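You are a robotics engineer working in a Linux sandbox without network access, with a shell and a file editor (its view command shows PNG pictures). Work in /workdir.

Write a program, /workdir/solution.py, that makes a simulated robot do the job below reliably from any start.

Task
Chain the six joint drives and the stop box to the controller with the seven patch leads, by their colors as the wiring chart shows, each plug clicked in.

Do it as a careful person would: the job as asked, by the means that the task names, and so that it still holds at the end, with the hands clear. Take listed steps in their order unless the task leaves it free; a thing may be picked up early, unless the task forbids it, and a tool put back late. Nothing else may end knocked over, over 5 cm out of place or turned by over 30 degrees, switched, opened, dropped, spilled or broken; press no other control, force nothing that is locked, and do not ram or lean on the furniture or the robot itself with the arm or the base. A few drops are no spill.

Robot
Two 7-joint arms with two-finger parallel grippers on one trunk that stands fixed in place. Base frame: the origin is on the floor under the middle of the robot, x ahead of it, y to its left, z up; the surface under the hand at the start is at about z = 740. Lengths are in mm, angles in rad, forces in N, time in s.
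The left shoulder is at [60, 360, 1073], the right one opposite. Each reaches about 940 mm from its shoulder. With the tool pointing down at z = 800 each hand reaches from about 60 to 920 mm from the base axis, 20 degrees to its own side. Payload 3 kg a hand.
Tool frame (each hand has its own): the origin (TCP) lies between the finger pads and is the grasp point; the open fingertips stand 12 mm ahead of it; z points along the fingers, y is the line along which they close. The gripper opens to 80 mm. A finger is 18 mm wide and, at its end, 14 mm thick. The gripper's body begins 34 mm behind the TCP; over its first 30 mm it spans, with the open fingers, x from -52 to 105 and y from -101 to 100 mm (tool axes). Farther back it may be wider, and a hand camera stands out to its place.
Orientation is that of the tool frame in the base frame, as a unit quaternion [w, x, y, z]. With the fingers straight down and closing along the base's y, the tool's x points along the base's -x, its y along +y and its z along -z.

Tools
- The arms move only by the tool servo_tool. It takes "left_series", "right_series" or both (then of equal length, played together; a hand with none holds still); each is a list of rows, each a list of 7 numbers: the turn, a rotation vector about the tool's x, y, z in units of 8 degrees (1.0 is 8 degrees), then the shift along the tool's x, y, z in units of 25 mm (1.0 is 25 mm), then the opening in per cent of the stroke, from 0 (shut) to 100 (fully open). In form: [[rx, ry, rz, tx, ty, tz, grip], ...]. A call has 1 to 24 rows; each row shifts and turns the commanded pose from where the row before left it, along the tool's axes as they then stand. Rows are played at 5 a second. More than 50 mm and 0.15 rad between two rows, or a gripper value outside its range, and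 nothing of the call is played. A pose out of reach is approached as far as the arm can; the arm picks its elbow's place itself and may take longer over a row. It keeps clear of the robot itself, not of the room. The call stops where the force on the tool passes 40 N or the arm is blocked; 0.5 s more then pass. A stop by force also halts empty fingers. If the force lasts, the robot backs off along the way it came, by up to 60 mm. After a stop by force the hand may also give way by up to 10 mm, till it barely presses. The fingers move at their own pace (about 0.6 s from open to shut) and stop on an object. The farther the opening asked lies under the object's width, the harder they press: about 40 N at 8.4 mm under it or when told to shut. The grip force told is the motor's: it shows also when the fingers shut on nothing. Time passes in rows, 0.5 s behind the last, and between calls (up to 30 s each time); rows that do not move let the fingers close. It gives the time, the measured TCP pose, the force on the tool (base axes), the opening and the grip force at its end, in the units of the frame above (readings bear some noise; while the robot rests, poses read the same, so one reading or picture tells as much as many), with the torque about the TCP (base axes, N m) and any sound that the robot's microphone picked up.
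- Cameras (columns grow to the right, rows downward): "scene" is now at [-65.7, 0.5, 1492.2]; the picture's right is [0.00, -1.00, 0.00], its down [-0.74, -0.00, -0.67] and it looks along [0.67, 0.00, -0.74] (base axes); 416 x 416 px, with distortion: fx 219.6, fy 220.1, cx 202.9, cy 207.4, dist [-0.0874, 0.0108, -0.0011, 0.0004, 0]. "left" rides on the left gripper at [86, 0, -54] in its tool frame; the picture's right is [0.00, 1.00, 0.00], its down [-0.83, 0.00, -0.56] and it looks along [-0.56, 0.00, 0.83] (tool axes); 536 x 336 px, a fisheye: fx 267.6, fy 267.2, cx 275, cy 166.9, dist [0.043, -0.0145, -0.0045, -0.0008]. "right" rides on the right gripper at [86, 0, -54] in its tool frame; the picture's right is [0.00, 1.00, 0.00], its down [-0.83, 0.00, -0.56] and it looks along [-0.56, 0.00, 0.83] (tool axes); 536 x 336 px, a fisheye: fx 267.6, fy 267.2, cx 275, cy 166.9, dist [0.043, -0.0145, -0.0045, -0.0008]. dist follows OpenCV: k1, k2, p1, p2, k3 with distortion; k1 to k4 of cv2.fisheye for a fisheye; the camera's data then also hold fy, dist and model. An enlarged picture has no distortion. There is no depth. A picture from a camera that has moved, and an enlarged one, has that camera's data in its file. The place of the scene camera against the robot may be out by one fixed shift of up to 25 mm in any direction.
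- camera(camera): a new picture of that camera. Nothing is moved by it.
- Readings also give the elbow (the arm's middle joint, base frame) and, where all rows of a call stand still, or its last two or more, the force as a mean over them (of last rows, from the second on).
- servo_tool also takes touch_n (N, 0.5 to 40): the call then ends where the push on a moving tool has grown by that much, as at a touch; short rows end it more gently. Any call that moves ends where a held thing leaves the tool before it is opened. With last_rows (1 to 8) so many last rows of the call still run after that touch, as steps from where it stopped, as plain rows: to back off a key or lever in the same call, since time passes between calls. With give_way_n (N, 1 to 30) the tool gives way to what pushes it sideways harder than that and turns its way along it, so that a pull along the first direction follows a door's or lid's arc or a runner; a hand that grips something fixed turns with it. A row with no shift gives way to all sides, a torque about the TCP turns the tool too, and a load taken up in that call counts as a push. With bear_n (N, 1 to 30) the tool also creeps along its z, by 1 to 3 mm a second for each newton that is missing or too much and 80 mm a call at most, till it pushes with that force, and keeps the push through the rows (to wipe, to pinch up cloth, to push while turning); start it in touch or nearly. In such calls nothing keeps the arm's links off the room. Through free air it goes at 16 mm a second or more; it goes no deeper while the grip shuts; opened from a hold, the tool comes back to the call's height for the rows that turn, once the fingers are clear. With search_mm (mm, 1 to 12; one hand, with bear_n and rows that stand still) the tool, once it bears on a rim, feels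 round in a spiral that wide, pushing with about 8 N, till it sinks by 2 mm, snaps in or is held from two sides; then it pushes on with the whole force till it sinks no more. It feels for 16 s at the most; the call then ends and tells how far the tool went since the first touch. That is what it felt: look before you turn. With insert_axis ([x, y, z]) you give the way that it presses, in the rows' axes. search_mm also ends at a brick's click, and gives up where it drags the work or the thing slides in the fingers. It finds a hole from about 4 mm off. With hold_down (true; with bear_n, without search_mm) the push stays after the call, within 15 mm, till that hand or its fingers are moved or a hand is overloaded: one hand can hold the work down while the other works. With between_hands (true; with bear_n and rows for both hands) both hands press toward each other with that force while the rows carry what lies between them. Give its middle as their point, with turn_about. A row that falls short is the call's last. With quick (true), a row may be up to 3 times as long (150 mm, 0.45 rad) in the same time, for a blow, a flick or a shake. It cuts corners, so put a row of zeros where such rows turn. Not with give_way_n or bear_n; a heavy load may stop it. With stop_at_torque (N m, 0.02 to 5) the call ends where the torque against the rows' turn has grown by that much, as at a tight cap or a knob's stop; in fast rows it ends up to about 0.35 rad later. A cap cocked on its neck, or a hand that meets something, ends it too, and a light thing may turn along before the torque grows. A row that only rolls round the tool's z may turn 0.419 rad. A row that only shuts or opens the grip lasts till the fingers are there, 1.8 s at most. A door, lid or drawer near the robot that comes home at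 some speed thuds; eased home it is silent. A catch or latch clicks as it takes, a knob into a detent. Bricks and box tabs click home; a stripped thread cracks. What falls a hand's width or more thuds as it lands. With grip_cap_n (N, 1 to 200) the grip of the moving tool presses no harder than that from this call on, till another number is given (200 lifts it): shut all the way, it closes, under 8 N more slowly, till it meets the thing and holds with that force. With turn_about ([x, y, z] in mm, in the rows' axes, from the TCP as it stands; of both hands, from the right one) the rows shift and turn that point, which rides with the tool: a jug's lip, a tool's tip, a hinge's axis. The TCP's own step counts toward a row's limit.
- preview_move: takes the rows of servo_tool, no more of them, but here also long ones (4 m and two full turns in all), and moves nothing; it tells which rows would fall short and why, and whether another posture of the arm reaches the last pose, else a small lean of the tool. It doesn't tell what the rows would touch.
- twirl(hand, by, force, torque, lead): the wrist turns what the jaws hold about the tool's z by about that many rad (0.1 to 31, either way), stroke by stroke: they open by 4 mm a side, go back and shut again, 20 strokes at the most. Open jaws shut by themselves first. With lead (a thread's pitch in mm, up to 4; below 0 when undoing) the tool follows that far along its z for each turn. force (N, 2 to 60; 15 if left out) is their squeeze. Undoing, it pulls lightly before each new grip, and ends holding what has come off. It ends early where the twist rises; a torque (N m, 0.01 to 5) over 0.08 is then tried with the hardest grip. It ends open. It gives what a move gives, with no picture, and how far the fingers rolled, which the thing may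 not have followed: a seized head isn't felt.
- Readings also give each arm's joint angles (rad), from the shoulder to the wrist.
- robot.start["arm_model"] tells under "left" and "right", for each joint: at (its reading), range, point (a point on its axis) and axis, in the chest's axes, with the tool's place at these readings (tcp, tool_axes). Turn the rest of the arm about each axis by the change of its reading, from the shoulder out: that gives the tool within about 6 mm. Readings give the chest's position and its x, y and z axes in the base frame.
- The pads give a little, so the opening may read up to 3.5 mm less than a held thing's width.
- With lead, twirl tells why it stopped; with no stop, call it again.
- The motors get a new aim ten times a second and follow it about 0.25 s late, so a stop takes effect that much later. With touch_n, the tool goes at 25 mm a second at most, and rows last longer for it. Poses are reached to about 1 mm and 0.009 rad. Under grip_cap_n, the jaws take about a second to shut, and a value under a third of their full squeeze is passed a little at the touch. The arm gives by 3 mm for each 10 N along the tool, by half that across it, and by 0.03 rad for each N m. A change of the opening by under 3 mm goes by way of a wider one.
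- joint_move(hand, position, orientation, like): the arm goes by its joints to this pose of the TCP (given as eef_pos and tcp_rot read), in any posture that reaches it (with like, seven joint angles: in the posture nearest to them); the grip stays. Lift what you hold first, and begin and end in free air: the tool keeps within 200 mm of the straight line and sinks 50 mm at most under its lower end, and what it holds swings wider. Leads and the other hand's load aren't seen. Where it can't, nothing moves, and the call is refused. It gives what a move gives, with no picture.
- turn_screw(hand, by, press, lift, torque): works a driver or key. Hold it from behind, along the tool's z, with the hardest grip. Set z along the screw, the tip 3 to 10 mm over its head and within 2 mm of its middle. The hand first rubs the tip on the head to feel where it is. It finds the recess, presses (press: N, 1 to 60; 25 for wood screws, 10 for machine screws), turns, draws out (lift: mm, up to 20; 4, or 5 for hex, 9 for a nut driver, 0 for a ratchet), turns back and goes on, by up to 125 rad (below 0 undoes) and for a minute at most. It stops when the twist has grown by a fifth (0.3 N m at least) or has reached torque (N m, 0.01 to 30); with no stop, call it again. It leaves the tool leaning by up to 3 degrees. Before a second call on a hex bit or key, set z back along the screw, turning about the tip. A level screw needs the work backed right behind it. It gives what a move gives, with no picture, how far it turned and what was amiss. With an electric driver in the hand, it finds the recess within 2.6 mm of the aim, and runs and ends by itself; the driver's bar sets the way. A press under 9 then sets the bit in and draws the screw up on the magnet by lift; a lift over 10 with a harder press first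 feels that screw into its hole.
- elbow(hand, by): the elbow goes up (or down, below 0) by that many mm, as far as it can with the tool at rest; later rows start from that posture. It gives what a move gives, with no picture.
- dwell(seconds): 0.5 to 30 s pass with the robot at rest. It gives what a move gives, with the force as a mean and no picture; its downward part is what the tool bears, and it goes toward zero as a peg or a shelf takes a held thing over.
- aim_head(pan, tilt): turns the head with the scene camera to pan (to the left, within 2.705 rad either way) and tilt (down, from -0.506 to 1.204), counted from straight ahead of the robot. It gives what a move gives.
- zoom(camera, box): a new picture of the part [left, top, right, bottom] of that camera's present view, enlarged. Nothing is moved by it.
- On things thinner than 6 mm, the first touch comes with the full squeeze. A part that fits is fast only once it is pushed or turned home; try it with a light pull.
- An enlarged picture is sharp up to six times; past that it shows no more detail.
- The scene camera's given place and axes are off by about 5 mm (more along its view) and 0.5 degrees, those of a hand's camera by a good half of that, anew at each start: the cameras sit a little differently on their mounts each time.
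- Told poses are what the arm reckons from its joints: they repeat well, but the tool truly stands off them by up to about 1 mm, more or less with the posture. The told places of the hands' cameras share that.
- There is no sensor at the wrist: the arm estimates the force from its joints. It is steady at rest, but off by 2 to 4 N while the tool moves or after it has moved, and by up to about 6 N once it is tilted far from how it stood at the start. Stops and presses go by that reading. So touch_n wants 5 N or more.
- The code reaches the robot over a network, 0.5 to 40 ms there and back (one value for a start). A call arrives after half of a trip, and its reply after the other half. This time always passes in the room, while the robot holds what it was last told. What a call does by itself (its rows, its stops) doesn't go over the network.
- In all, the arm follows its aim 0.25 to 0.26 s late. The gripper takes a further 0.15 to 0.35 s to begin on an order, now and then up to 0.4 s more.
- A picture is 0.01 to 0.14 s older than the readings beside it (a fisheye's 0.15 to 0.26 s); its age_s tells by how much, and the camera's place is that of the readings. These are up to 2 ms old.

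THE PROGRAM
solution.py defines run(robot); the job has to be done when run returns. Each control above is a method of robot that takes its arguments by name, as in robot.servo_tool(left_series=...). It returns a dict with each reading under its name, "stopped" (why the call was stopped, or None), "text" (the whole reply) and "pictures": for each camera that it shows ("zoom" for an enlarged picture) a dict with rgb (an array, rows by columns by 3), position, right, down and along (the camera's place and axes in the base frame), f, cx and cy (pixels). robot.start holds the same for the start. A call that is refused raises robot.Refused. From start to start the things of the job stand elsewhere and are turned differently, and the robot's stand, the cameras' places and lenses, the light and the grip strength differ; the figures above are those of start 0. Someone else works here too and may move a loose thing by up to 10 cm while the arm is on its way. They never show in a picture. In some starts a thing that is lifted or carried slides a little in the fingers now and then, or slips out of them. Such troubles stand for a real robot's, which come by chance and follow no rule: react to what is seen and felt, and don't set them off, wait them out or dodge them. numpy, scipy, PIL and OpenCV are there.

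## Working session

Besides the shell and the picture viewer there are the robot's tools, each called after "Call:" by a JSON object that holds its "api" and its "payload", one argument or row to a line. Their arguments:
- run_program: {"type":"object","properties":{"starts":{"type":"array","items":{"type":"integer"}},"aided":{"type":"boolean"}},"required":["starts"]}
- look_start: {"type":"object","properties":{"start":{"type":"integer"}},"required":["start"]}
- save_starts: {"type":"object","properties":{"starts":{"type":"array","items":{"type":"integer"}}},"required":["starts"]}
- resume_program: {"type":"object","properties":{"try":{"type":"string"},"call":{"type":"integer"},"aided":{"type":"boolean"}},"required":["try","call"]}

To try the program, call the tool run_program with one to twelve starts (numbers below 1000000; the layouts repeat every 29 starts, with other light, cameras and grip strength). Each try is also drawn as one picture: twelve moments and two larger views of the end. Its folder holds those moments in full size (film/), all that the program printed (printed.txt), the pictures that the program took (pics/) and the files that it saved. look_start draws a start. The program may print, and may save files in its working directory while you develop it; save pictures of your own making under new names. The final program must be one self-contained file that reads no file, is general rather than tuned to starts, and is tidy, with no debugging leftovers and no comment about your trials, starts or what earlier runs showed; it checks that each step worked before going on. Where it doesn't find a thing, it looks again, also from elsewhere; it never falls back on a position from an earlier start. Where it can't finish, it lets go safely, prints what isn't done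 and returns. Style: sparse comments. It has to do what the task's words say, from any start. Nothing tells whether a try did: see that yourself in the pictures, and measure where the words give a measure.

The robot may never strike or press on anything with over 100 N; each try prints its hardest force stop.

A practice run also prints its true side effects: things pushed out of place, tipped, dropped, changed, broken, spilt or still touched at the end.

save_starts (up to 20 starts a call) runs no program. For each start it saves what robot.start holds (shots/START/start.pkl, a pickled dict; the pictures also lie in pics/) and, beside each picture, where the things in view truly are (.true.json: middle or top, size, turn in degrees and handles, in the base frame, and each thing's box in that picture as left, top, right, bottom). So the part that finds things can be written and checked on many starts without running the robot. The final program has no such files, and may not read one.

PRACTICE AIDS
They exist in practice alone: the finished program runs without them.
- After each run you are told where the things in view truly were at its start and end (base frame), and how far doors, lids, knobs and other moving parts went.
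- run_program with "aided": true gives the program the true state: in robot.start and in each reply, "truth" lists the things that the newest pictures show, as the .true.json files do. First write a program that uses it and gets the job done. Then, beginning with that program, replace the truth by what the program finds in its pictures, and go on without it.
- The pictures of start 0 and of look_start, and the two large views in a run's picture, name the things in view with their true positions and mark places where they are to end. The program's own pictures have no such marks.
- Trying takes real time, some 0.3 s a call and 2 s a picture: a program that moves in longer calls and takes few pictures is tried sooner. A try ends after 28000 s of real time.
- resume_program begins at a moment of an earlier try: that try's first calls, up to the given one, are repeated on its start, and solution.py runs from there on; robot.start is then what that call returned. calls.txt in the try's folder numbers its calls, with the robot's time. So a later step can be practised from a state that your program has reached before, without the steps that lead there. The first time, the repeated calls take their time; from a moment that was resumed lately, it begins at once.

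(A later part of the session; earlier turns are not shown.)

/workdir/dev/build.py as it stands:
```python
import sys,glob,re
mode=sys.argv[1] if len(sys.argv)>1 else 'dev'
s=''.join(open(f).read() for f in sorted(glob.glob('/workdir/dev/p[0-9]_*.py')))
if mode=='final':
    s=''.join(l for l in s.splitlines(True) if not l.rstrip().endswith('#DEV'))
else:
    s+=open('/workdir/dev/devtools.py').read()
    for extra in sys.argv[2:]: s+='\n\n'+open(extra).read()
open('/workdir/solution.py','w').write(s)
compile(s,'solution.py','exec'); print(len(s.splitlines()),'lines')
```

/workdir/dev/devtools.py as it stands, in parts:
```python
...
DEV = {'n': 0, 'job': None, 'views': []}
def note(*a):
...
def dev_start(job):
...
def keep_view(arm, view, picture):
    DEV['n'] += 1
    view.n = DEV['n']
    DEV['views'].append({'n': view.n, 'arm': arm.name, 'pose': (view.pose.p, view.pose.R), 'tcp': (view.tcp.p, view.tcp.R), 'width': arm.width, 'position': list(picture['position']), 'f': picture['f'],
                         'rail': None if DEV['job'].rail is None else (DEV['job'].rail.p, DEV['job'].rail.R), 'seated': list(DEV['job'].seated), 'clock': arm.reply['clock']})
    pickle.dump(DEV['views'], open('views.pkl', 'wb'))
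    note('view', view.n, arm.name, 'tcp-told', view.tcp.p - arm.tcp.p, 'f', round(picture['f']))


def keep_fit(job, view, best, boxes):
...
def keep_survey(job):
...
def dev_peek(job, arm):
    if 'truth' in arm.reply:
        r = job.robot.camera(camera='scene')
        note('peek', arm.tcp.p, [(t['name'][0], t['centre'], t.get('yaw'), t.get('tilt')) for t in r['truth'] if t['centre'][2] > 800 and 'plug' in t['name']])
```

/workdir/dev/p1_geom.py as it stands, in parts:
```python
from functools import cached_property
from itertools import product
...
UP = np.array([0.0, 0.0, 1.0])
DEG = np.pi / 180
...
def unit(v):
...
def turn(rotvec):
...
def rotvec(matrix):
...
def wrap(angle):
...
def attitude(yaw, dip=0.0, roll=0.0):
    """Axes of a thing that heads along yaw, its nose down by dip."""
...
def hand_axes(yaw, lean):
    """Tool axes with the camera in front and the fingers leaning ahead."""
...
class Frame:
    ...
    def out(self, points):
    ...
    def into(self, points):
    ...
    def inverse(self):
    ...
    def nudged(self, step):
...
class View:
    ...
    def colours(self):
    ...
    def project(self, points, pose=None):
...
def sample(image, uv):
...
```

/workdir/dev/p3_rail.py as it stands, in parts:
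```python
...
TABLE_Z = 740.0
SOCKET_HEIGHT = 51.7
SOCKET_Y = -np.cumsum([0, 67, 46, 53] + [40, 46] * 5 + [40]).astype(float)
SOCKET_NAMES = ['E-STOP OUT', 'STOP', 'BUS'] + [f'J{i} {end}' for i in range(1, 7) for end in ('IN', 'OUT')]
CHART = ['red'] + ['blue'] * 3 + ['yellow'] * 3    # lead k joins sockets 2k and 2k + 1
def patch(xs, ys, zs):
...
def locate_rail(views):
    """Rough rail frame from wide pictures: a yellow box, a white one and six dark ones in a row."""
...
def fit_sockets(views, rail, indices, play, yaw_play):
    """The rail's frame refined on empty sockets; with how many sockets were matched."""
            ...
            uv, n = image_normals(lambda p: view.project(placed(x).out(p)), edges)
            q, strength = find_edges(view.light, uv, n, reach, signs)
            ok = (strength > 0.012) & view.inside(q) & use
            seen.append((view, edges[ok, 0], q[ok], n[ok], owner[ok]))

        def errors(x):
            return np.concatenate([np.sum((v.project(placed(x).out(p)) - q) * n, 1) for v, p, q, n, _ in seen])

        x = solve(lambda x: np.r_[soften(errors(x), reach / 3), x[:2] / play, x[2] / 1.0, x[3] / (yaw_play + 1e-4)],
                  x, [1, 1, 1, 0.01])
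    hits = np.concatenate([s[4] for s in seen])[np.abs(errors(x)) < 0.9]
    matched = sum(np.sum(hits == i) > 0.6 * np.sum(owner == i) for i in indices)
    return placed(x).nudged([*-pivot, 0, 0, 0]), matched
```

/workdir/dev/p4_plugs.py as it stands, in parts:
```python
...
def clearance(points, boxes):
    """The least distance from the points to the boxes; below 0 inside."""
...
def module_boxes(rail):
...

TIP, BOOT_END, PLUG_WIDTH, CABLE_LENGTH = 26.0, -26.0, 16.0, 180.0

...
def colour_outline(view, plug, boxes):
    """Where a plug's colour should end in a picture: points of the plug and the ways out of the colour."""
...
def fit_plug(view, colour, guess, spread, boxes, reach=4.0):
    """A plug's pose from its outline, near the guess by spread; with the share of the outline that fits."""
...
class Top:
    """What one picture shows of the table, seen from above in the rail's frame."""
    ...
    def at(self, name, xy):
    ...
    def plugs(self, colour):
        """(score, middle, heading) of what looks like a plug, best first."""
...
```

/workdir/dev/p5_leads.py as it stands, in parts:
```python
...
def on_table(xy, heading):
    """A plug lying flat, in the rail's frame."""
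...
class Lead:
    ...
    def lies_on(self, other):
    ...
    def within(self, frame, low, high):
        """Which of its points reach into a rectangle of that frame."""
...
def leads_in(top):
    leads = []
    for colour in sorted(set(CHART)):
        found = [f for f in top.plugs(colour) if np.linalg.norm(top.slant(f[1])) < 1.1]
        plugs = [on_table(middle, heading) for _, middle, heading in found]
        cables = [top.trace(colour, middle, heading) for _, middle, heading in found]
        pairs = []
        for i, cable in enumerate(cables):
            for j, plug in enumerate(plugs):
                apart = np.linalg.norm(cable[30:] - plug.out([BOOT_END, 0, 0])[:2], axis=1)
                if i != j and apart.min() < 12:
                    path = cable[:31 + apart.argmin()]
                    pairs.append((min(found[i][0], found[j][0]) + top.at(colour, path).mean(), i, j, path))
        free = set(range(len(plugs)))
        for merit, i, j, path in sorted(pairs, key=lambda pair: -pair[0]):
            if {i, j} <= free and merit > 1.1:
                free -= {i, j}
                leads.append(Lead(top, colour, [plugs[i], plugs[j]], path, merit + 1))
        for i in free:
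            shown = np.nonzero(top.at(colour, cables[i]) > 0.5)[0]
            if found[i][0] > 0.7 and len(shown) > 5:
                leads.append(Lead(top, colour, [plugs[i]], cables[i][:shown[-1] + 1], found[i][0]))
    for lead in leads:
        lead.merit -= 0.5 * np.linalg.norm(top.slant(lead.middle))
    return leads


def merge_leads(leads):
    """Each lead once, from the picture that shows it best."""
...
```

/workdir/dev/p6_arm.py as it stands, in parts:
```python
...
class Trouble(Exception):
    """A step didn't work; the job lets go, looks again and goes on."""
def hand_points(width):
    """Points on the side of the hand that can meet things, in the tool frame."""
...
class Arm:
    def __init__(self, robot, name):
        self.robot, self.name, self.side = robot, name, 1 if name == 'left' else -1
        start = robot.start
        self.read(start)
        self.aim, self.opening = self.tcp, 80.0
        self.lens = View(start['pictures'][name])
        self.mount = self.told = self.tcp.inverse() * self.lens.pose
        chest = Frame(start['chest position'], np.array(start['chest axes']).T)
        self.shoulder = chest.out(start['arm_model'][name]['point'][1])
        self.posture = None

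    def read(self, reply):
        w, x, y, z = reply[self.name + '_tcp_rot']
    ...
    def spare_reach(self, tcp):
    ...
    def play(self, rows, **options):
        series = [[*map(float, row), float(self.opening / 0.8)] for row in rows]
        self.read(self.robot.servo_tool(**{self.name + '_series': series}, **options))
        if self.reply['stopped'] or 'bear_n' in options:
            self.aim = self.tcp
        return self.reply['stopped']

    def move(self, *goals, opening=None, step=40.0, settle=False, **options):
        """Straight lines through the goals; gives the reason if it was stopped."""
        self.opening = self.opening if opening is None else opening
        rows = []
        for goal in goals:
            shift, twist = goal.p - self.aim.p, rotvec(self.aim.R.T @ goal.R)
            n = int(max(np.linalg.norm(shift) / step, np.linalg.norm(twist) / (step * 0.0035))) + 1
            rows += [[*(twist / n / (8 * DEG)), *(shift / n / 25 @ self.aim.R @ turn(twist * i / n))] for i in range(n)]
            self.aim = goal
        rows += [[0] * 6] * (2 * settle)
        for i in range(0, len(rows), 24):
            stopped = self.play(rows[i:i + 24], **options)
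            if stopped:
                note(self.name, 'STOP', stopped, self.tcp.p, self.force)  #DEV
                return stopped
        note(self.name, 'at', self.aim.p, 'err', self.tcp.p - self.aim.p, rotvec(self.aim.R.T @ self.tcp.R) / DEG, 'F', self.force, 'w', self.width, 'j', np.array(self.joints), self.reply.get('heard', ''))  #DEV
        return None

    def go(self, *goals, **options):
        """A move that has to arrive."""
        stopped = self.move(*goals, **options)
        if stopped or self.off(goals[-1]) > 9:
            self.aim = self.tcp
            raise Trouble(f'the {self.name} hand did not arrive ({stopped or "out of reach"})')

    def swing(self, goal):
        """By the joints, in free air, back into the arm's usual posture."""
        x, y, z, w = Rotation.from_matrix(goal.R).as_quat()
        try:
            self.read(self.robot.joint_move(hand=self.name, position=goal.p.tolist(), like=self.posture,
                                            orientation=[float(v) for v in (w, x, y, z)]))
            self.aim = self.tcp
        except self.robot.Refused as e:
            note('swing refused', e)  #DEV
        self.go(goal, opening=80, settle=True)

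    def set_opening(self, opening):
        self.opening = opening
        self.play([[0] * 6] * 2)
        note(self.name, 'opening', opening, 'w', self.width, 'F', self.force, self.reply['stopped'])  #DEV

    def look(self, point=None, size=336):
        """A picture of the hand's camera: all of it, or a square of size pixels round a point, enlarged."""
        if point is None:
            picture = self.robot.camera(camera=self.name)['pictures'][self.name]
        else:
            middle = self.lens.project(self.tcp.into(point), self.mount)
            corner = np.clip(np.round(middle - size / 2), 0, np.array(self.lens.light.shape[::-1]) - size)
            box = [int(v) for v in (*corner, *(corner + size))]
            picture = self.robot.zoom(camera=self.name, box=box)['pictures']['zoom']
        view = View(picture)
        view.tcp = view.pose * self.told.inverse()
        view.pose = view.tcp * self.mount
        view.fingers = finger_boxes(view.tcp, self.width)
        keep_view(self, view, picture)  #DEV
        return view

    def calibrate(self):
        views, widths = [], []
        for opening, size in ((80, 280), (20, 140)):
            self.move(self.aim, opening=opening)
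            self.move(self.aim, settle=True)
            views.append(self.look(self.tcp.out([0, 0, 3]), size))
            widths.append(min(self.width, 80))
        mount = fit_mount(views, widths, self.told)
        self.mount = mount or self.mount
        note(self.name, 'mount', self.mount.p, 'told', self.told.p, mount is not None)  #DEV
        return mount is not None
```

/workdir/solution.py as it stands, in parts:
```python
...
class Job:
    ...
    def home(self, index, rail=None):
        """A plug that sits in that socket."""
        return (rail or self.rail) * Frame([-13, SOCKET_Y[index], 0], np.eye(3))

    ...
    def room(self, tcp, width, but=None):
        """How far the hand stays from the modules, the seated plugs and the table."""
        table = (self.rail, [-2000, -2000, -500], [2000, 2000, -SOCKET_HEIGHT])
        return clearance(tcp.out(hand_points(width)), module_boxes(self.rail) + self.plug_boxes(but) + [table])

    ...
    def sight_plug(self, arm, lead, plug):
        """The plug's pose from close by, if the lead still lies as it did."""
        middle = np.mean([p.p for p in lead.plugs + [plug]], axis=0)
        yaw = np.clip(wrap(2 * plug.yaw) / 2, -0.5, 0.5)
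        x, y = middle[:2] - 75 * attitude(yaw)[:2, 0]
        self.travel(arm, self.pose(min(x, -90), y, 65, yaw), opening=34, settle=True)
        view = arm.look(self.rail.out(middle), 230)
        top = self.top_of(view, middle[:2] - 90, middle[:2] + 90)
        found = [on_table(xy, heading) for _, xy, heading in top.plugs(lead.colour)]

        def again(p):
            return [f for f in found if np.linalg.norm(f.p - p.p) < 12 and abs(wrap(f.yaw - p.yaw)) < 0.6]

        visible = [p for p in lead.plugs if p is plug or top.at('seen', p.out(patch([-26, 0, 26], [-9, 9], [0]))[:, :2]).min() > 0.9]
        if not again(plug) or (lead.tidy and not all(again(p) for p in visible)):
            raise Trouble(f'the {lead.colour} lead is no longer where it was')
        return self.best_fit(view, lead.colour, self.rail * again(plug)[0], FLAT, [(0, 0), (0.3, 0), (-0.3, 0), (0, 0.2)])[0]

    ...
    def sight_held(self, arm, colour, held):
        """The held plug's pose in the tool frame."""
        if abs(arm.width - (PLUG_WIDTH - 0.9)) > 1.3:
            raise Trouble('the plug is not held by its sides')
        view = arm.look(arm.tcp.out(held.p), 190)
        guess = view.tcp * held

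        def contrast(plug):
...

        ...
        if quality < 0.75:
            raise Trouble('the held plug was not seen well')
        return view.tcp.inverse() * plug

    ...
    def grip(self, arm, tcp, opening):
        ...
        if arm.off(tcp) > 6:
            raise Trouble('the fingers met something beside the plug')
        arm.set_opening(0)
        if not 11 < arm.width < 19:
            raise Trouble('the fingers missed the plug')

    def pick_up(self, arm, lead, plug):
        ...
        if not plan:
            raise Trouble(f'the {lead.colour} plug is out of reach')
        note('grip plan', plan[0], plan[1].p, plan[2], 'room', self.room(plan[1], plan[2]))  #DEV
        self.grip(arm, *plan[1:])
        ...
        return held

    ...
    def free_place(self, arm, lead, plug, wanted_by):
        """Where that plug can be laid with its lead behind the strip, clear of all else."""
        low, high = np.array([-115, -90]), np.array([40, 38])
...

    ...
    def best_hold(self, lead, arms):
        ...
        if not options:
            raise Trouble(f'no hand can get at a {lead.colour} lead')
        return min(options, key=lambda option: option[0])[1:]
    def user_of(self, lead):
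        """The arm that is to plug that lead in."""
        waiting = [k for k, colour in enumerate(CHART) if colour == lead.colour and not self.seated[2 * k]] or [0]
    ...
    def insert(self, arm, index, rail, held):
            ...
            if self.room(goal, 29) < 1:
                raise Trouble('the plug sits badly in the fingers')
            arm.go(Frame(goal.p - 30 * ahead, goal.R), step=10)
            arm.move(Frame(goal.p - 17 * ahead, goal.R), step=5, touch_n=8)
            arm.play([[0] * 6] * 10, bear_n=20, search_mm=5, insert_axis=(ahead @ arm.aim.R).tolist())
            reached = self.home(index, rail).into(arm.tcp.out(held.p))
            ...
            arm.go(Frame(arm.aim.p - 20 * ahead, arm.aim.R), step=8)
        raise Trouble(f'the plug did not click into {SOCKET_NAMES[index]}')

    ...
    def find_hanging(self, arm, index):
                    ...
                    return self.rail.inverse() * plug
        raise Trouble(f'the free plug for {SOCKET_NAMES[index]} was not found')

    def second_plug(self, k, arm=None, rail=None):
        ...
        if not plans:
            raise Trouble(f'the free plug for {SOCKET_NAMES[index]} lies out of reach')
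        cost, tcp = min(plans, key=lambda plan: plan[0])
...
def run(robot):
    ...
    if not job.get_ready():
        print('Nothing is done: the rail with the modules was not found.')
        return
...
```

```bash
cd /workdir; python3 - <<'EOF'
s=open('dev/p3_rail.py').read()
s=s.replace("SOCKET_HEIGHT = 51.7","SOCKET_HEIGHT = 52.0").replace("x[2] / 1.0, x[3]","x[2] / 0.15, x[3]")
open('dev/p3_rail.py','w').write(s)
s=open('dev/p4_plugs.py').read()
s=s.replace("26.0, -26.0, 16.0, 180.0","26.0, -26.0, 16.0, 212.0")
open('dev/p4_plugs.py','w').write(s)
s=open('dev/p5_leads.py').read()
s=s.replace("cable[30:]","cable[36:]").replace("cable[:31 +","cable[:37 +")
open('dev/p5_leads.py','w').write(s)
s=open('dev/p6_arm.py').read()
a=s.index("    def move(self"); b=s.index("    def go(self")
s=s[:a]+'''    def rows_through(self, goals, step):
        rows = []
        for start, goal in zip([self.aim, *goals], goals):
            shift, twist = goal.p - start.p, rotvec(start.R.T @ goal.R)
            n = int(max(np.linalg.norm(shift) / step, np.linalg.norm(twist) / (step * 0.003))) + 1
            rows += [[*(twist / n / (8 * DEG)), *(shift / n / 25 @ start.R @ turn(twist * i / n))] for i in range(n)]
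        return rows

    def can_follow(self, *goals):
        series = [[*map(float, row), 100.0] for row in self.rows_through(goals, 150)[:24]]
        reply = self.robot.preview_move(**{self.name + '_series': series})
        if 'fall short' in reply['text']: note('PREVIEW', reply['text'][:260])  #DEV
        return 'fall short' not in reply['text']

    def move(self, *goals, opening=None, step=48.0, settle=False, **options):
        """Straight lines through the goals; gives the reason if it was stopped."""
        self.opening = self.opening if opening is None else opening
        rows = self.rows_through(goals, step) + [[0] * 6] * (2 * settle)
        self.aim = goals[-1]
        for i in range(0, len(rows), 24):
            stopped = self.play(rows[i:i + 24], **options)
            if stopped:
                note(self.name, 'STOP', stopped[:150], self.tcp.p, self.force, 'w', self.width, self.reply.get('heard', ''))  #DEV
                return stopped
        note(self.name, 'at', self.aim.p, 'err', self.tcp.p - self.aim.p, rotvec(self.aim.R.T @ self.tcp.R) / DEG, 'F', self.force, 'w', self.width, 'j', np.array(self.joints), self.reply.get('heard', ''))  #DEV
        if self.off(self.aim) > 9:
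            self.aim = self.tcp
        return None

'''+s[b:]
s=s.replace("            self.aim = self.tcp\n            raise Trouble(f'the {self.name} hand","            raise Trouble(f'the {self.name} hand")
a=s.index("    def swing(self"); b=s.index("    def set_opening")
s=s[:a]+'''    def untwist(self):
        """Back into the arm's usual posture, the tool staying where it is; in free air only."""
        x, y, z, w = Rotation.from_matrix(self.tcp.R).as_quat()
        try:
            self.read(self.robot.joint_move(hand=self.name, position=self.tcp.p.tolist(), like=self.posture,
                                            orientation=[float(v) for v in (w, x, y, z)]))
        except self.robot.Refused as e:
            note('swing refused', e)  #DEV
            return
        note(self.name, 'UNTWIST', self.tcp.p, np.array(self.joints), self.reply['stopped'])  #DEV
        self.aim = self.tcp

    @property
    def holding(self):
        return self.opening == 0 and self.width > 2.5

'''+s[b:]
s=s.replace("view.tcp = view.pose * self.told.inverse()","view.tcp = Frame(self.tcp.p, view.pose.R @ self.told.R.T)")
s=s.replace("        self.posture = None\n","        self.posture = None\n        self.offset = np.zeros(3)    # of the sockets, as this arm has felt them\n")
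s=s.replace('''            self.move(self.aim, opening=opening)
            self.move(self.aim, settle=True)
''','''            self.set_opening(opening)
''')
s=s.replace("""        self.play([[0] * 6] * 2)
""","""        self.play([[0] * 6] * rows)
""").replace("def set_opening(self, opening):","def set_opening(self, opening, rows=1):").replace("            self.set_opening(opening)\n","            self.set_opening(opening, 4)\n")
open('dev/p6_arm.py','w').write(s)
EOF
cat > dev/p7_job.py <<'EOF'


# ---------------------------------------------------------------- the job

LEANS = np.array([22, 32, 42]) * DEG    # of the fingers toward the rail; the more, the higher the hand's camera
CARRY_HEIGHT = 125.0                    # of the tool over the sockets, so that the other plug hangs clear
GRIP_HEIGHT = 10.0                      # of the tool over a plug's axis
STRIP = 140.0                           # depth of the strip before the sockets that has to be clear
BLOCKED = 20.0                          # cost of a grip with another lead in the fingers' way
RAIL_AXES = Frame([0, 0, 0], np.eye(3))


class Job:
    def __init__(self, robot):
        self.robot = robot
        self.arms = [Arm(robot, 'left'), Arm(robot, 'right')]
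        self.rail = None
        self.seated = [False] * (2 * len(CHART))
        self.leads, self.tops = [], []
        self.held = self.refuge = None    # the plug in the tool frame, and where it can be laid down
        self.troubles = []

    # ---- places and ways

    def pose(self, x, y, z, yaw=0.0, lean=LEANS[0]):
        return self.rail * Frame([x, y, z], hand_axes(yaw, lean))

    def shifted(self, frame, x, y, z):
        return Frame(frame.p + self.rail.R @ [x, y, z], frame.R)

    def home(self, index):
        """A plug that sits in that socket."""
        return self.rail * Frame([-13, SOCKET_Y[index], 0], np.eye(3))

    def plug_boxes(self, but=None):
        return [box for i, seated in enumerate(self.seated) if seated and i != but
                for box in ((self.home(i), [-15, -8, -7], [13, 8, 7]), (self.home(i), [-28, -4, -4], [-15, 4, 4]))]

    def room(self, tcp, opening):
        """How far the hand stays from the modules, the seated plugs and the table."""
        table = (self.rail, [-2000, -2000, -500], [2000, 2000, -SOCKET_HEIGHT])
        return clearance(tcp.out(hand_points(opening)), module_boxes(self.rail) + self.plug_boxes() + [table])

    def raised(self, tcp, height=CARRY_HEIGHT):
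        return Frame([*tcp.p[:2], max(tcp.p[2], self.rail.p[2] + height)], tcp.R)

    def travel(self, arm, *goals, **options):
        """Up, across and down, with the other arm out of the way."""
        other = self.arms[arm.side > 0]
        aside = Frame([500, 500 * other.side, 1130], hand_axes(0, LEANS[0]))
        if min(arm.side * (goal.p[1] - other.aim.p[1]) for goal in goals) < 400 and other.off(aside) > 20:
            self.follow(other, aside)
        self.follow(arm, *goals, **options)

    def follow(self, arm, *goals, **options):
        way = [self.raised(arm.aim), *map(self.raised, goals), goals[-1]]
        if not arm.can_follow(*way):
            up = self.raised(arm.aim, CARRY_HEIGHT + 50)
            arm.move(way[0], self.shifted(up, min(0, -150 - self.rail.into(up.p)[0]), 0, 0), step=30)
            if arm.tcp.p[2] > self.rail.p[2] + CARRY_HEIGHT - 10:
                arm.untwist()
            way[0] = self.raised(arm.aim)
        arm.go(*way, **options)

    # ---- looking

    def get_ready(self):
        for arm in self.arms:
            arm.go(*(Frame([560, 300 * arm.side, 1050], axes)
                     for axes in (hand_axes(arm.side * np.pi / 2, 0), hand_axes(0, 20 * DEG))))
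            arm.posture = arm.joints
        for x, y, z in ((620, -40, 990), (560, -40, 1060), (600, 110, 1030), (600, -190, 1030)):
            for arm in sorted(self.arms, key=lambda arm: -arm.side * y):
                arm.go(Frame([x, y + 210 * arm.side, z], hand_axes(0, LEANS[-1])), opening=80, settle=True)
            for arm in self.arms:
                if arm.mount is arm.told:
                    arm.calibrate()
            views = [arm.look() for arm in self.arms]
            rail, score = locate_rail(views)
            rail, matched = fit_sockets(views, rail, list(range(len(SOCKET_Y))), 8, 0.02)
            note('rail', rail.p, rail.yaw, score, matched)  #DEV
            if score > 0.75 and matched >= 5:
                self.rail = rail
                return True
        return False

    def top_of(self, view, low, high, height=7.0):
        boxes = [(frame, np.array(a) - 3, np.array(b) + 3) for frame, a, b in self.plug_boxes()]
        boxes += [(self.home(i), [-80, -6, -8], [-26, 6, 3]) for i, seated in enumerate(self.seated)
                  if seated and self.seated[i ^ 1]]
        return Top(view, self.rail, view.fingers + module_boxes(self.rail) + boxes, low, high, height)

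    def survey(self):
        """Finds the loose leads, each hand over its half of the table; from elsewhere after a trouble."""
        x, y = ((0, 0), (50, 45), (-50, -45), (70, -45), (-70, 45))[len(self.troubles) % 5]
        for arm in sorted(self.arms, key=lambda arm: arm.side * arm.aim.p[1]):
            post = self.pose(x - 270, y - 300 + 205 * arm.side, 335)
            if arm.off(post) > 9:
                self.follow(arm, post, opening=80, settle=True)
        self.tops = [self.top_of(arm.look((arm.tcp * arm.mount).out([0, 0, 400])), [-500, -830], [0, 210])
                     for arm in self.arms]
        self.leads = merge_leads([lead for top in self.tops for lead in leads_in(top)])
        keep_survey(self)  #DEV

    def best_fit(self, view, colour, guess, spread, turns, but=None):
        boxes = view.fingers + module_boxes(self.rail) + self.plug_boxes(but)
        best = guess, 0.0
        for roll, dip in turns:
            fit = fit_plug(view, colour, guess.nudged([0, 0, 0, roll, dip, 0]), spread, boxes)
            best = fit if fit[1] > best[1] else best
            if best[1] > 0.96:
                break
        keep_fit(self, view, best, boxes)  #DEV
        return best if best[1] > 0.6 else (guess, 0.0)

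    def sight_plug(self, arm, lead, plug):
        """The plug's pose from close by, if the lead still lies as it did."""
        middle = np.mean([p.p for p in lead.plugs + [plug]], axis=0)
        yaw = np.clip(wrap(2 * plug.yaw) / 2, -0.5, 0.5)
        x, y = middle[:2] - 80 * attitude(yaw)[:2, 0]
        self.travel(arm, self.pose(min(x, -105), y, 70, yaw), opening=34, settle=True)
        view = arm.look(self.rail.out(middle), 230)
        top = self.top_of(view, middle[:2] - 90, middle[:2] + 90)
        found = [on_table(xy, heading) for _, xy, heading in top.plugs(lead.colour)]

        def again(p):
            return [f for f in found if np.linalg.norm(f.p - p.p) < 12 and abs(wrap(f.yaw - p.yaw)) < 0.6]

        visible = [p for p in lead.plugs if top.at('seen', p.out(patch([-26, 0, 26], [-9, 9], [0]))[:, :2]).min() > 0.9]
        if not again(plug) or (lead.tidy and not all(again(p) for p in visible)):
            raise Trouble(f'the {lead.colour} lead is no longer where it was')
        seen, _ = self.best_fit(view, lead.colour, self.rail * again(plug)[0], [6, 6, 2.5, 0.15, 0.15, 0.2],
                                [(0, 0), (0.3, 0), (-0.3, 0), (0, 0.2)])
        return self.rail.inverse() * seen

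    def sight_held(self, arm, colour):
        """Measures how the plug sits in the fingers."""
        if abs(arm.width - (PLUG_WIDTH - 0.8)) > 1.2:
            raise Trouble('the plug is not held by its sides')
        view = arm.look(arm.tcp.out(self.held.p), 190)

        def contrast(plug):
            points, n, px = colour_outline(view, plug, view.fingers)
            uv, image = view.project(plug.out(points)), view.colours[colour]
            return np.sum(sample(image, uv - 1.5 * px * n) - sample(image, uv + 1.5 * px * n))

        guess = max(((view.tcp * self.held).nudged([x, 0, 0, 0, 0, 0]) for x in np.arange(-16, 16.1, 2)), key=contrast)
        plug, quality = self.best_fit(view, colour, guess, [10, 0.6, 6, 0.02, 0.3, 0.03],
                                      [(0, dip) for dip in (0, 0.2, -0.2, 0.5, -0.5)])
        if quality < 0.75:
            raise Trouble('the held plug was not seen well')
        self.held = view.tcp.inverse() * plug

    def sight_free_end(self, arm, index):
        """The free plug of a lead whose other plug is in."""
        colour, y = CHART[index // 2], SOCKET_Y[index ^ 1] + (-60 if index % 2 else 60)
        for dx, dy, z in ((0, 0, 55), (-40, -40, 95), (-40, 50, 95)):
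            post = self.pose(dx - 105, y + dy, z, 0, LEANS[1])
            (arm.go if arm.off(post) < 220 else partial(self.travel, arm))(post, opening=36, settle=True)
            view = arm.look(self.rail.out([-45, y, -30]), 240)
            top = self.top_of(view, [-160, y - 110], [10, y + 110], 12)
            for _, xy, heading in sorted(top.plugs(colour), key=lambda f: np.hypot(f[1][0] + 40, f[1][1] - y)):
                guess = self.rail * Frame([*xy, top.z], attitude(heading, 0.25))
                plug, quality = self.best_fit(view, colour, guess, [6, 6, 6, 0.3, 0.25, 0.2],
                                              [(0.15, 0), (0, -0.2), (-0.2, 0), (0.45, 0.2)])
                if quality > 0.75:
                    return self.rail.inverse() * plug
        raise Trouble(f'the free plug for {SOCKET_NAMES[index]} was not found')

    # ---- gripping

    def plan_grip(self, arm, plug, lead):
        """(cost, tool pose, opening) for a loose lead's plug; None where the hand can't get at it."""
        forward = abs(plug.yaw) < 65 * DEG
        heading, leans = (plug.yaw, LEANS) if forward else (wrap(2 * plug.yaw) / 2, LEANS - 14 * DEG)
        choices = [(2 * i + abs(off) / 4 + (back - 3) / 2 + (opening < 30), lean, off, back, opening)
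                   for (i, lean), off, back, opening in product(enumerate(leans), (0, 10, -10, 20, -20), (3, 7, 11), (34, 24))
                   if opening > 30 or abs(off) <= 10]
        best = None
        for cost, lean, off, back, opening in sorted(choices):
            if best and cost >= best[0]:
                break
            spot = Frame(plug.out([-back, 0, 0]), attitude(heading + off * DEG))
            height = max(spot.p[2], 7 - SOCKET_HEIGHT) + GRIP_HEIGHT
            for other in self.leads:
                under = other.within(spot, [-14, -opening / 2 - 16], [12, opening / 2 + 16])
                if other is lead:
                    under &= np.abs(plug.into(np.c_[other.points, 0 * other.radius])[:, 1]) > 9
                if under.any():
                    cost += BLOCKED * (1 + np.any(other.radius[under] > 4))
                    height = max(height, 10.7 + GRIP_HEIGHT - SOCKET_HEIGHT)
            tcp = self.pose(*spot.p[:2], height, spot.yaw, lean)
            if (not best or cost < best[0]) and arm.spare_reach(tcp) > 15 and self.room(tcp, opening) > 1.5:
                best = cost, tcp, opening
        return best

    def grip(self, arm, tcp, opening, plug, sink=0.0):
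        """Comes down on a plug and shuts; with sink, first presses it level by that much in a light grip."""
        start = self.shifted(tcp, 0, 0, sink)
        above = self.shifted(start, -5 * (self.rail.into(tcp.p)[0] > -70), 0, 22)
        arm.go(self.shifted(above, 0, 0, 35), above, opening=opening, step=30)
        arm.move(start, step=5, touch_n=14)
        if arm.off(start) > 6:
            raise Trouble('the fingers met something beside the plug')
        if sink:
            arm.set_opening(PLUG_WIDTH - 1.2)
            arm.move(tcp, step=3)
        arm.set_opening(0)
        if not 11 < arm.width < 19:
            raise Trouble('the fingers missed the plug')
        held = arm.tcp.inverse() * self.rail * plug
        x, y = unit(held.R[:, 0] * [1, 0, 1]), np.array([0, np.sign(held.R[1, 1]), 0])
        self.held = Frame(held.p * [1, 0, 1], np.c_[x, y, np.cross(x, y)])

    def pick_up(self, arm, lead, plug, refuge):
        seen = self.sight_plug(arm, lead, plug)
        plan = self.plan_grip(arm, seen, lead)
        if not plan:
            raise Trouble(f'the {lead.colour} plug is out of reach')
        note('grip plan', plan[0], plan[1].p, plan[2], 'lean', np.arccos(-plan[1].R[2, 2]) / DEG, 'room', self.room(plan[1], plan[2]))  #DEV
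        self.grip(arm, *plan[1:], seen)
        self.refuge = refuge
        clear = self.shifted(arm.aim, -25 * (seen.p[0] > -90), 0, 12)
        arm.go(clear, self.raised(clear), step=25)

    def let_go(self, arm):
        arm.set_opening(min(arm.width + 13, 80))
        self.held = self.refuge = None
        arm.go(self.shifted(arm.aim, -15, 0, 45), step=25)

    def lay_down(self, arm):
        level = self.rail * self.refuge * self.held.inverse()
        level.p += UP * max(1.0, 1.5 - self.room(level, arm.width))
        if arm.off(level) > 110:
            self.travel(arm, self.shifted(level, 20, 0, 60), step=36)
        arm.go(self.shifted(level, 0, 0, 8), step=15)
        arm.move(level, step=4, touch_n=10)
        self.let_go(arm)

    # ---- clearing the way

    def free_place(self, arm, lead, plug):
        """Where that plug can be laid with its lead behind the strip, clear of all else."""
        low, high = np.array([-115, -90]), np.array([40, 38])
        if plug is not lead.plugs[0]:
            low[1], high[1] = -high[1], -low[1]
        user, best = self.user_of(lead), None
        for x, y, _ in patch(np.arange(-STRIP - 45, -345, -15), np.arange(20, -640, -12), [0]):
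            tcp = self.pose(x, y, 17 - SOCKET_HEIGHT)
            cost = 0.15 * np.hypot(x - plug.p[0], y - plug.p[1]) - 0.3 * x + 2 * max(70 - user.spare_reach(tcp), 0)
            if arm.spare_reach(tcp) < 35 or (best and cost >= best[0]):
                continue
            place = on_table((x, y), 0)
            cost += 40 * sum(other.within(place, low, high).sum() for other in self.leads if other is not lead)
            if not best or cost < best[0]:
                best = cost, place
        return best[1]

    def user_of(self, lead):
        """The arm that is to plug that lead in."""
        waiting = [k for k, colour in enumerate(CHART) if colour == lead.colour and not self.seated[2 * k]] or [0]
        rank = sum(other.colour == lead.colour and other.middle[1] > lead.middle[1] for other in self.leads)
        tcp = self.pose(-17, SOCKET_Y[2 * waiting[min(rank, len(waiting) - 1)]], 10)
        return max(self.arms, key=lambda arm: arm.spare_reach(tcp))

    def put_aside(self, lead):
        for _ in self.leads:
            lead = next((other for other in self.leads if other is not lead and other.lies_on(lead)), lead)
        options = []
        for arm, plug in product(self.arms, lead.plugs):
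            plan = self.plan_grip(arm, plug, lead)
            if plan:
                options.append((plan[0] + (plug is not lead.plugs[0]) - min(arm.spare_reach(plan[1]), 100) / 30, arm, plug))
        if not options:
            raise Trouble(f'no hand can get at a {lead.colour} lead')
        _, arm, plug = min(options, key=lambda option: option[0])
        place = self.free_place(arm, lead, plug)
        note('PARK', lead.colour, arm.name, plug.p, plug.yaw / DEG, '->', place.p)  #DEV
        self.pick_up(arm, lead, plug, place)
        self.lay_down(arm)

    # ---- plugging in

    def insert(self, arm, index):
        """Pushes the held plug into its socket till it clicks."""
        home = self.shifted(self.home(index), *arm.offset)
        ahead = self.rail.R[:, 0]
        for search in (5, 7, 9):
            arm.go(self.shifted(home, -45, 0, 0) * self.held.inverse(), step=25, settle=True)
            self.sight_held(arm, CHART[index // 2])
            goal = home * self.held.inverse()
            note('held', self.held.p, 'lean', np.arcsin(goal.R[:, 2] @ ahead) / DEG, 'room', self.room(goal, 29))  #DEV
            if self.room(goal, 29) < 1 or goal.R[:, 2] @ ahead > np.sin(54 * DEG):
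                raise Trouble('the plug sits badly in the fingers')
            arm.go(self.shifted(goal, -24, 0, 0), step=10)
            arm.move(self.shifted(goal, -16, 0, 0), step=5, touch_n=8)
            for push in ({'bear_n': 20, 'search_mm': search}, {'bear_n': 30}):
                arm.play([[0] * 6] * 8, insert_axis=(ahead @ arm.aim.R).tolist(), **push)
                reached = home.into(arm.tcp.out(self.held.p))
                clicked = 'snap' in str(arm.reply.get('heard'))
                note('PUSH', index, 'reached', reached, 'heard', arm.reply.get('heard'), 'went', [v for k, v in arm.reply.items() if 'went' in k], str(arm.reply['stopped'])[30:70], 'F', arm.force, 'w', arm.width)  #DEV
                if clicked or reached[0] < -9:
                    break
            if not arm.holding:
                raise Trouble('the plug slipped out of the fingers')
            if not clicked:
                stopped = arm.move(self.shifted(arm.aim, -16, 0, 0), step=4, touch_n=12)
                clicked = bool(stopped) and arm.holding and home.into(arm.tcp.out(self.held.p))[0] > -6
            if clicked:
                self.seated[index] = True
                arm.offset[1:] += 0.6 * np.clip(reached[1:], -4, 4)
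                return self.let_go(arm)
        raise Trouble(f'the plug did not click into {SOCKET_NAMES[index]}')

    def first_plug(self, index):
        """One step toward a lead's first plug: puts a lead aside, or plugs this one in."""
        colour, y = CHART[index // 2], SOCKET_Y[index]
        self.survey()
        goal = self.pose(-17, y, GRIP_HEIGHT)
        options = []
        for lead in self.leads:
            if lead.colour == colour:
                covered = any(other.lies_on(lead) for other in self.leads if other is not lead)
                cost = 25 * covered - 15 * (lead.points[:, 0].max() > -STRIP) - 0.02 * lead.middle[1]
                options.append((cost + 40 + 100 * (len(lead.plugs) < 2), lead, None))
                for arm in self.arms if lead.tidy and abs(lead.plugs[0].yaw) < 60 * DEG else []:
                    plan = arm.spare_reach(goal) > 30 and self.plan_grip(arm, lead.plugs[0], lead)
                    if plan and plan[0] < BLOCKED:
                        spare = min(arm.spare_reach(goal), arm.spare_reach(plan[1]), 120)
                        options.append((cost + plan[0] - spare / 20, lead, arm))
        if not options:
            raise Trouble(f'no loose {colour} lead was found')
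        _, lead, arm = min(options, key=lambda option: option[0])
        for other in self.leads:
            in_way = other.within(RAIL_AXES, [-STRIP, y - 125], [0, y + 35]).any()
            if other is not lead and (in_way or other.lies_on(lead)):
                return self.put_aside(other)
        if arm is None:
            return self.put_aside(lead)
        note('LEAD', index // 2, lead.colour, arm.name, lead.plugs[0].p, lead.plugs[0].yaw / DEG)  #DEV
        self.pick_up(arm, lead, lead.plugs[0], self.free_place(arm, lead, lead.plugs[0]))
        over = self.raised(self.shifted(self.home(index), -45, 0, 0) * self.held.inverse())
        way = [over]
        if any(self.seated) and lead.plugs[0].p[1] > y:
            way.insert(0, self.shifted(over, -90, 0, 0))
        self.travel(arm, *way, step=40)
        dev_peek(self, arm)  #DEV
        self.insert(arm, index)

    def second_plug(self, index):
        need = self.pose(-30, SOCKET_Y[index] - 30, 17 - SOCKET_HEIGHT, 0.15, LEANS[-1])
        arm = max(self.arms, key=lambda arm: min(arm.spare_reach(need), 25) - arm.off(need) / 100)
        plug = self.sight_free_end(arm, index)
        dip = max(-plug.R[2, 0], 0)
        flat = on_table(plug.p[:2] + 10 * dip * plug.R[:2, 0], plug.yaw)
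        plans = []
        for back, yaw, up in product((2, 5, 8, 11, 14), np.arange(-16, 17, 8) * DEG, (0, 2)):
            tcp = self.pose(*flat.out([-back, 0, GRIP_HEIGHT + 0.3 + up]), yaw, LEANS[-1])
            gap = clearance(tcp.out(hand_points(36)), self.plug_boxes())
            if self.room(tcp, 36) > 1.5:
                plans.append((back + 2 * up + 8 * abs(wrap(yaw - plug.yaw)) + 1.5 * max(7 - gap, 0), tcp))
        if not plans:
            raise Trouble(f'the free plug for {SOCKET_NAMES[index]} lies out of reach')
        cost, tcp = min(plans, key=lambda plan: plan[0])
        note('second', index, 'plug', plug.p - [0, SOCKET_Y[index - 1], 0], 'cost', cost, 'tcp', self.rail.into(tcp.p), 'yaw', tcp.yaw / DEG, 'room', self.room(tcp, 36))  #DEV
        self.grip(arm, tcp, 36, flat, min(12 * dip, 4) if dip > 0.12 else 0)
        self.refuge = on_table((-40, SOCKET_Y[index ^ 1] + (-58 if index % 2 else 58)), 0)
        arm.go(self.shifted(arm.aim, min(-48 - flat.p[0], 0), 0, 2), step=10)
        self.insert(arm, index)

    # ---- the whole

    def recover(self):
        """Lays down what is held and takes the hands up."""
        for arm in self.arms:
            try:
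                if arm.holding and self.refuge:
                    self.lay_down(arm)
            except Trouble:
                pass
            if arm.opening == 0 or arm.aim.p[2] < self.rail.p[2] + 40:
                arm.set_opening(max(arm.opening, min(arm.width + 13, 80)))
                arm.move(self.shifted(arm.aim, -15, 0, 60), step=20)
        self.held = self.refuge = None

    def inspect(self):
        """Looks at every plug; one that doesn't sit home no longer counts as seated."""
        for group in np.array_split(np.arange(len(self.seated)), 4)[::-1]:
            y = SOCKET_Y[group].mean()
            post = self.pose(-110, y, 75, 0, LEANS[1])
            arm = max(self.arms, key=lambda arm: min(arm.spare_reach(post), 30) - arm.off(post) / 100)
            self.travel(arm, post, opening=60, settle=True)
            view = arm.look(self.rail.out([-20, y, 0]), 320)
            for i in group:
                plug, quality = self.best_fit(view, CHART[i // 2], self.home(i), [6, 2, 0.5, 0.02, 0.02, 0.02], [(0, 0)], i)
                note('inspect', i, float(quality), self.home(i).into(plug.p))  #DEV

    def work(self):
        for _ in range(60):
            if all(self.seated) or len(self.troubles) > 5:
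                break
            index = next((i for i, s in enumerate(self.seated) if not s and self.seated[i ^ 1]), self.seated.index(False))
            try:
                (self.second_plug if self.seated[index ^ 1] else self.first_plug)(index)
            except Trouble as trouble:
                note('TROUBLE', trouble)  #DEV
                self.troubles.append(str(trouble))
                self.recover()
        try:
            self.inspect()
            self.survey()
        except Trouble as trouble:
            note('TROUBLE', trouble)  #DEV


def run(robot):
    job = Job(robot)
    dev_start(job)  #DEV
    if not job.get_ready():
        print('Nothing is done: the rail with the modules was not found.')
        return
    job.work()
    print(sum(job.seated), len(job.troubles))
EOF
sed -i 's/^from functools import cached_property$/from functools import cached_property, partial/' dev/p1_geom.py
python3 - <<'EOF'
s=open('/workdir/dev/devtools.py').read()
s=s.replace("if 'truth' in arm.reply:","if 'truth' in arm.reply and sum(job.seated) < 4:").replace("""[(t['name'][0], t['centre'], t.get('yaw'), t.get('tilt')) for t in r['truth'] if t['centre'][2] > 800 and 'plug' in t['name']]""","""[(t['name'][0], t['centre'], t.get('yaw'), t.get('tilt'), t.get('foot_top_z'), t.get('corners')) for t in r['truth'] if t['centre'][2] > 755 and t['centre'][0] < job.rail.p[0] - 30 and abs(t['centre'][1] - arm.tcp.p[1]) < 60]""")
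s=s.replace("note('view', view.n, arm.name, 'tcp-told', view.tcp.p - arm.tcp.p, 'f', round(picture['f']))","note('view', view.n, arm.name)")
open('/workdir/dev/devtools.py','w').write(s)
EOF
cat > dev/lg.sh <<'EOF'
#!/bin/bash
# usage: lg.sh run [extra exclude regex]
grep -vE "\] (left|right) (at|opening|mount)|\] view|${2:-XXXX}" $1/log.txt | sed -E 's/ +/ /g; s/\[ /[/g; s/([0-9]\.[0-9])[0-9]/\1/g' | cut -c1-${W:-170}
EOF
chmod +x dev/lg.sh; python3 dev/build.py dev
```

```text
1206 lines
```

Call:
{"api": "run_program", "payload": {
  "starts": [0,1,4],
  "aided": true
}}

```text
start 0: the program ran to its end; ended at 569 s after 440 calls; force stops 0; side effects: none; picture: runs/012_start0/film.png
truly, at the start (base frame, mm): red patch lead middle [573.0, 53.0, 743.0]; red plug middle [644.0, 70.0, 747.0], turned -97.0 degrees; red plug middle [638.0, 20.0, 747.0], turned -97.0 degrees; blue patch lead middle [584.0, 254.0, 743.0]; blue plug middle [652.0, 282.0, 747.0], turned -87.0 degrees; blue plug middle [655.0, 232.0, 747.0], turned -87.0 degrees; blue patch lead middle [596.0, -54.0, 743.0]; blue plug middle [664.0, -26.0, 747.0], turned -87.0 degrees; blue plug middle [666.0, -76.0, 747.0], turned -87.0 degrees; blue patch lead middle [650.0, -264.0, 743.0]; blue plug middle [724.0, -267.0, 747.0], turned -112.0 degrees; blue plug middle [705.0, -313.0, 747.0], turned -112.0 degrees; yellow patch lead middle [660.0, 354.0, 743.0]; yellow plug middle [714.0, 405.0, 747.0], turned -66.0 degrees; yellow plug middle [734.0, 359.0, 747.0], turned -66.0 degrees; yellow patch lead middle [663.0, 84.0, 745.0]
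truly, at the end (base frame, mm): red patch lead middle [711.0, 329.0, 788.0]; red plug middle [779.0, 362.0, 792.0], turned -89.0 degrees; red plug middle [780.0, 296.0, 793.0], turned -90.0 degrees; blue patch lead middle [710.0, 133.0, 788.0]; blue plug middle [780.0, 156.0, 792.0], turned -90.0 degrees; blue plug middle [780.0, 110.0, 793.0], turned -90.0 degrees; blue patch lead middle [710.0, 223.0, 788.0]; blue plug middle [780.0, 249.0, 792.0], turned -90.0 degrees; blue plug middle [780.0, 196.0, 793.0], turned -90.0 degrees; blue patch lead middle [711.0, 47.0, 787.0]; blue plug middle [780.0, 70.0, 792.0], turned -90.0 degrees; blue plug middle [780.0, 24.0, 792.0], turned -90.0 degrees; yellow patch lead middle [710.0, -39.0, 786.0]; yellow plug middle [780.0, -16.0, 792.0], turned -90.0 degrees; yellow plug middle [780.0, -62.0, 792.0], turned -90.0 degrees; yellow patch lead middle [723.0, -98.0, 790.0]
14 2

start 1: the program ran to its end; ended at 495 s after 372 calls; force stops 0; side effects: none; picture: runs/012_start1/film.png
truly, at the start (base frame, mm): red patch lead middle [638.0, 10.0, 743.0]; red plug middle [707.0, 36.0, 747.0], turned -89.0 degrees; red plug middle [707.0, -14.0, 747.0], turned -89.0 degrees; blue patch lead middle [581.0, 234.0, 744.0]; blue plug middle [655.0, 231.0, 747.0], turned -112.0 degrees; blue plug middle [636.0, 185.0, 747.0], turned -112.0 degrees; blue patch lead middle [687.0, -146.0, 743.0]; blue plug middle [756.0, -121.0, 747.0], turned -90.0 degrees; blue plug middle [757.0, -171.0, 747.0], turned -90.0 degrees; blue patch lead middle [663.0, -281.0, 743.0]; blue plug middle [735.0, -266.0, 747.0], turned -98.0 degrees; blue plug middle [728.0, -316.0, 747.0], turned -98.0 degrees; yellow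 patch lead middle [651.0, 232.0, 743.0]; yellow plug middle [706.0, 282.0, 747.0], turned -68.0 degrees; yellow plug middle [724.0, 235.0, 747.0], turned -68.0 degrees; yellow patch lead middle [675.0, 146.0, 743.0]
truly, at the end (base frame, mm): red patch lead middle [711.0, 279.0, 788.0]; red plug middle [780.0, 312.0, 792.0], turned -89.0 degrees; red plug middle [780.0, 245.0, 793.0], turned -90.0 degrees; blue patch lead middle [711.0, 83.0, 787.0]; blue plug middle [780.0, 106.0, 792.0], turned -90.0 degrees; blue plug middle [780.0, 60.0, 792.0], turned -90.0 degrees; blue patch lead middle [711.0, 173.0, 788.0]; blue plug middle [780.0, 199.0, 792.0], turned -90.0 degrees; blue plug middle [780.0, 146.0, 792.0], turned -90.0 degrees; blue patch lead middle [710.0, -2.0, 788.0]; blue plug middle [780.0, 20.0, 792.0], turned -90.0 degrees; blue plug middle [780.0, -25.0, 793.0], turned -90.0 degrees; yellow patch lead middle [710.0, -261.0, 788.0]; yellow plug middle [780.0, -237.0, 792.0], turned -90.0 degrees; yellow plug middle [780.0, -283.0, 793.0], turned -90.0 degrees; yellow patch lead middle [710.0, -175.0, 788.0]
14 0

start 4: the program ran to its end; ended at 538 s after 407 calls; force stops 0; side effects: none; picture: runs/012_start4/film.png
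truly, at the start (base frame, mm): red patch lead middle [616.0, -93.0, 743.0]; red plug middle [687.0, -74.0, 747.0], turned -95.0 degrees; red plug middle [682.0, -124.0, 747.0], turned -95.0 degrees; blue patch lead middle [545.0, 118.0, 743.0]; blue plug middle [618.0, 110.0, 747.0], turned -116.0 degrees; blue plug middle [596.0, 65.0, 747.0], turned -116.0 degrees; blue patch lead middle [563.0, -195.0, 743.0]; blue plug middle [632.0, -168.0, 747.0], turned -88.0 degrees; blue plug middle [633.0, -218.0, 747.0], turned -88.0 degrees; blue patch lead middle [621.0, -365.0, 743.0]; blue plug middle [695.0, -370.0, 747.0], turned -114.0 degrees; blue plug middle [674.0, -416.0, 747.0], turned -114.0 degrees; yellow patch lead middle [641.0, 227.0, 743.0]; yellow plug middle [715.0, 226.0, 747.0], turned -111.0 degrees; yellow plug middle [697.0, 179.0, 747.0], turned -111.0 degrees; yellow patch lead middle [659.0, 89.0, 743.0]
truly, at the end (base frame, mm): red patch lead middle [711.0, 179.0, 788.0]; red plug middle [780.0, 212.0, 792.0], turned -90.0 degrees; red plug middle [780.0, 146.0, 793.0], turned -90.0 degrees; blue patch lead middle [710.0, -102.0, 787.0]; blue plug middle [780.0, -80.0, 792.0], turned -91.0 degrees; blue plug middle [780.0, -125.0, 793.0], turned -90.0 degrees; blue patch lead middle [711.0, 73.0, 788.0]; blue plug middle [780.0, 99.0, 792.0], turned -90.0 degrees; blue plug middle [780.0, 46.0, 793.0], turned -90.0 degrees; blue patch lead middle [711.0, -16.0, 788.0]; blue plug middle [780.0, 6.0, 792.0], turned -90.0 degrees; blue plug middle [780.0, -40.0, 793.0], turned -90.0 degrees; yellow patch lead middle [710.0, -361.0, 788.0]; yellow plug middle [780.0, -338.0, 792.0], turned -90.0 degrees; yellow plug middle [780.0, -384.0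, 792.0], turned -90.0 degrees; yellow patch lead middle [721.0, -298.0, 786.0]
14 3
```

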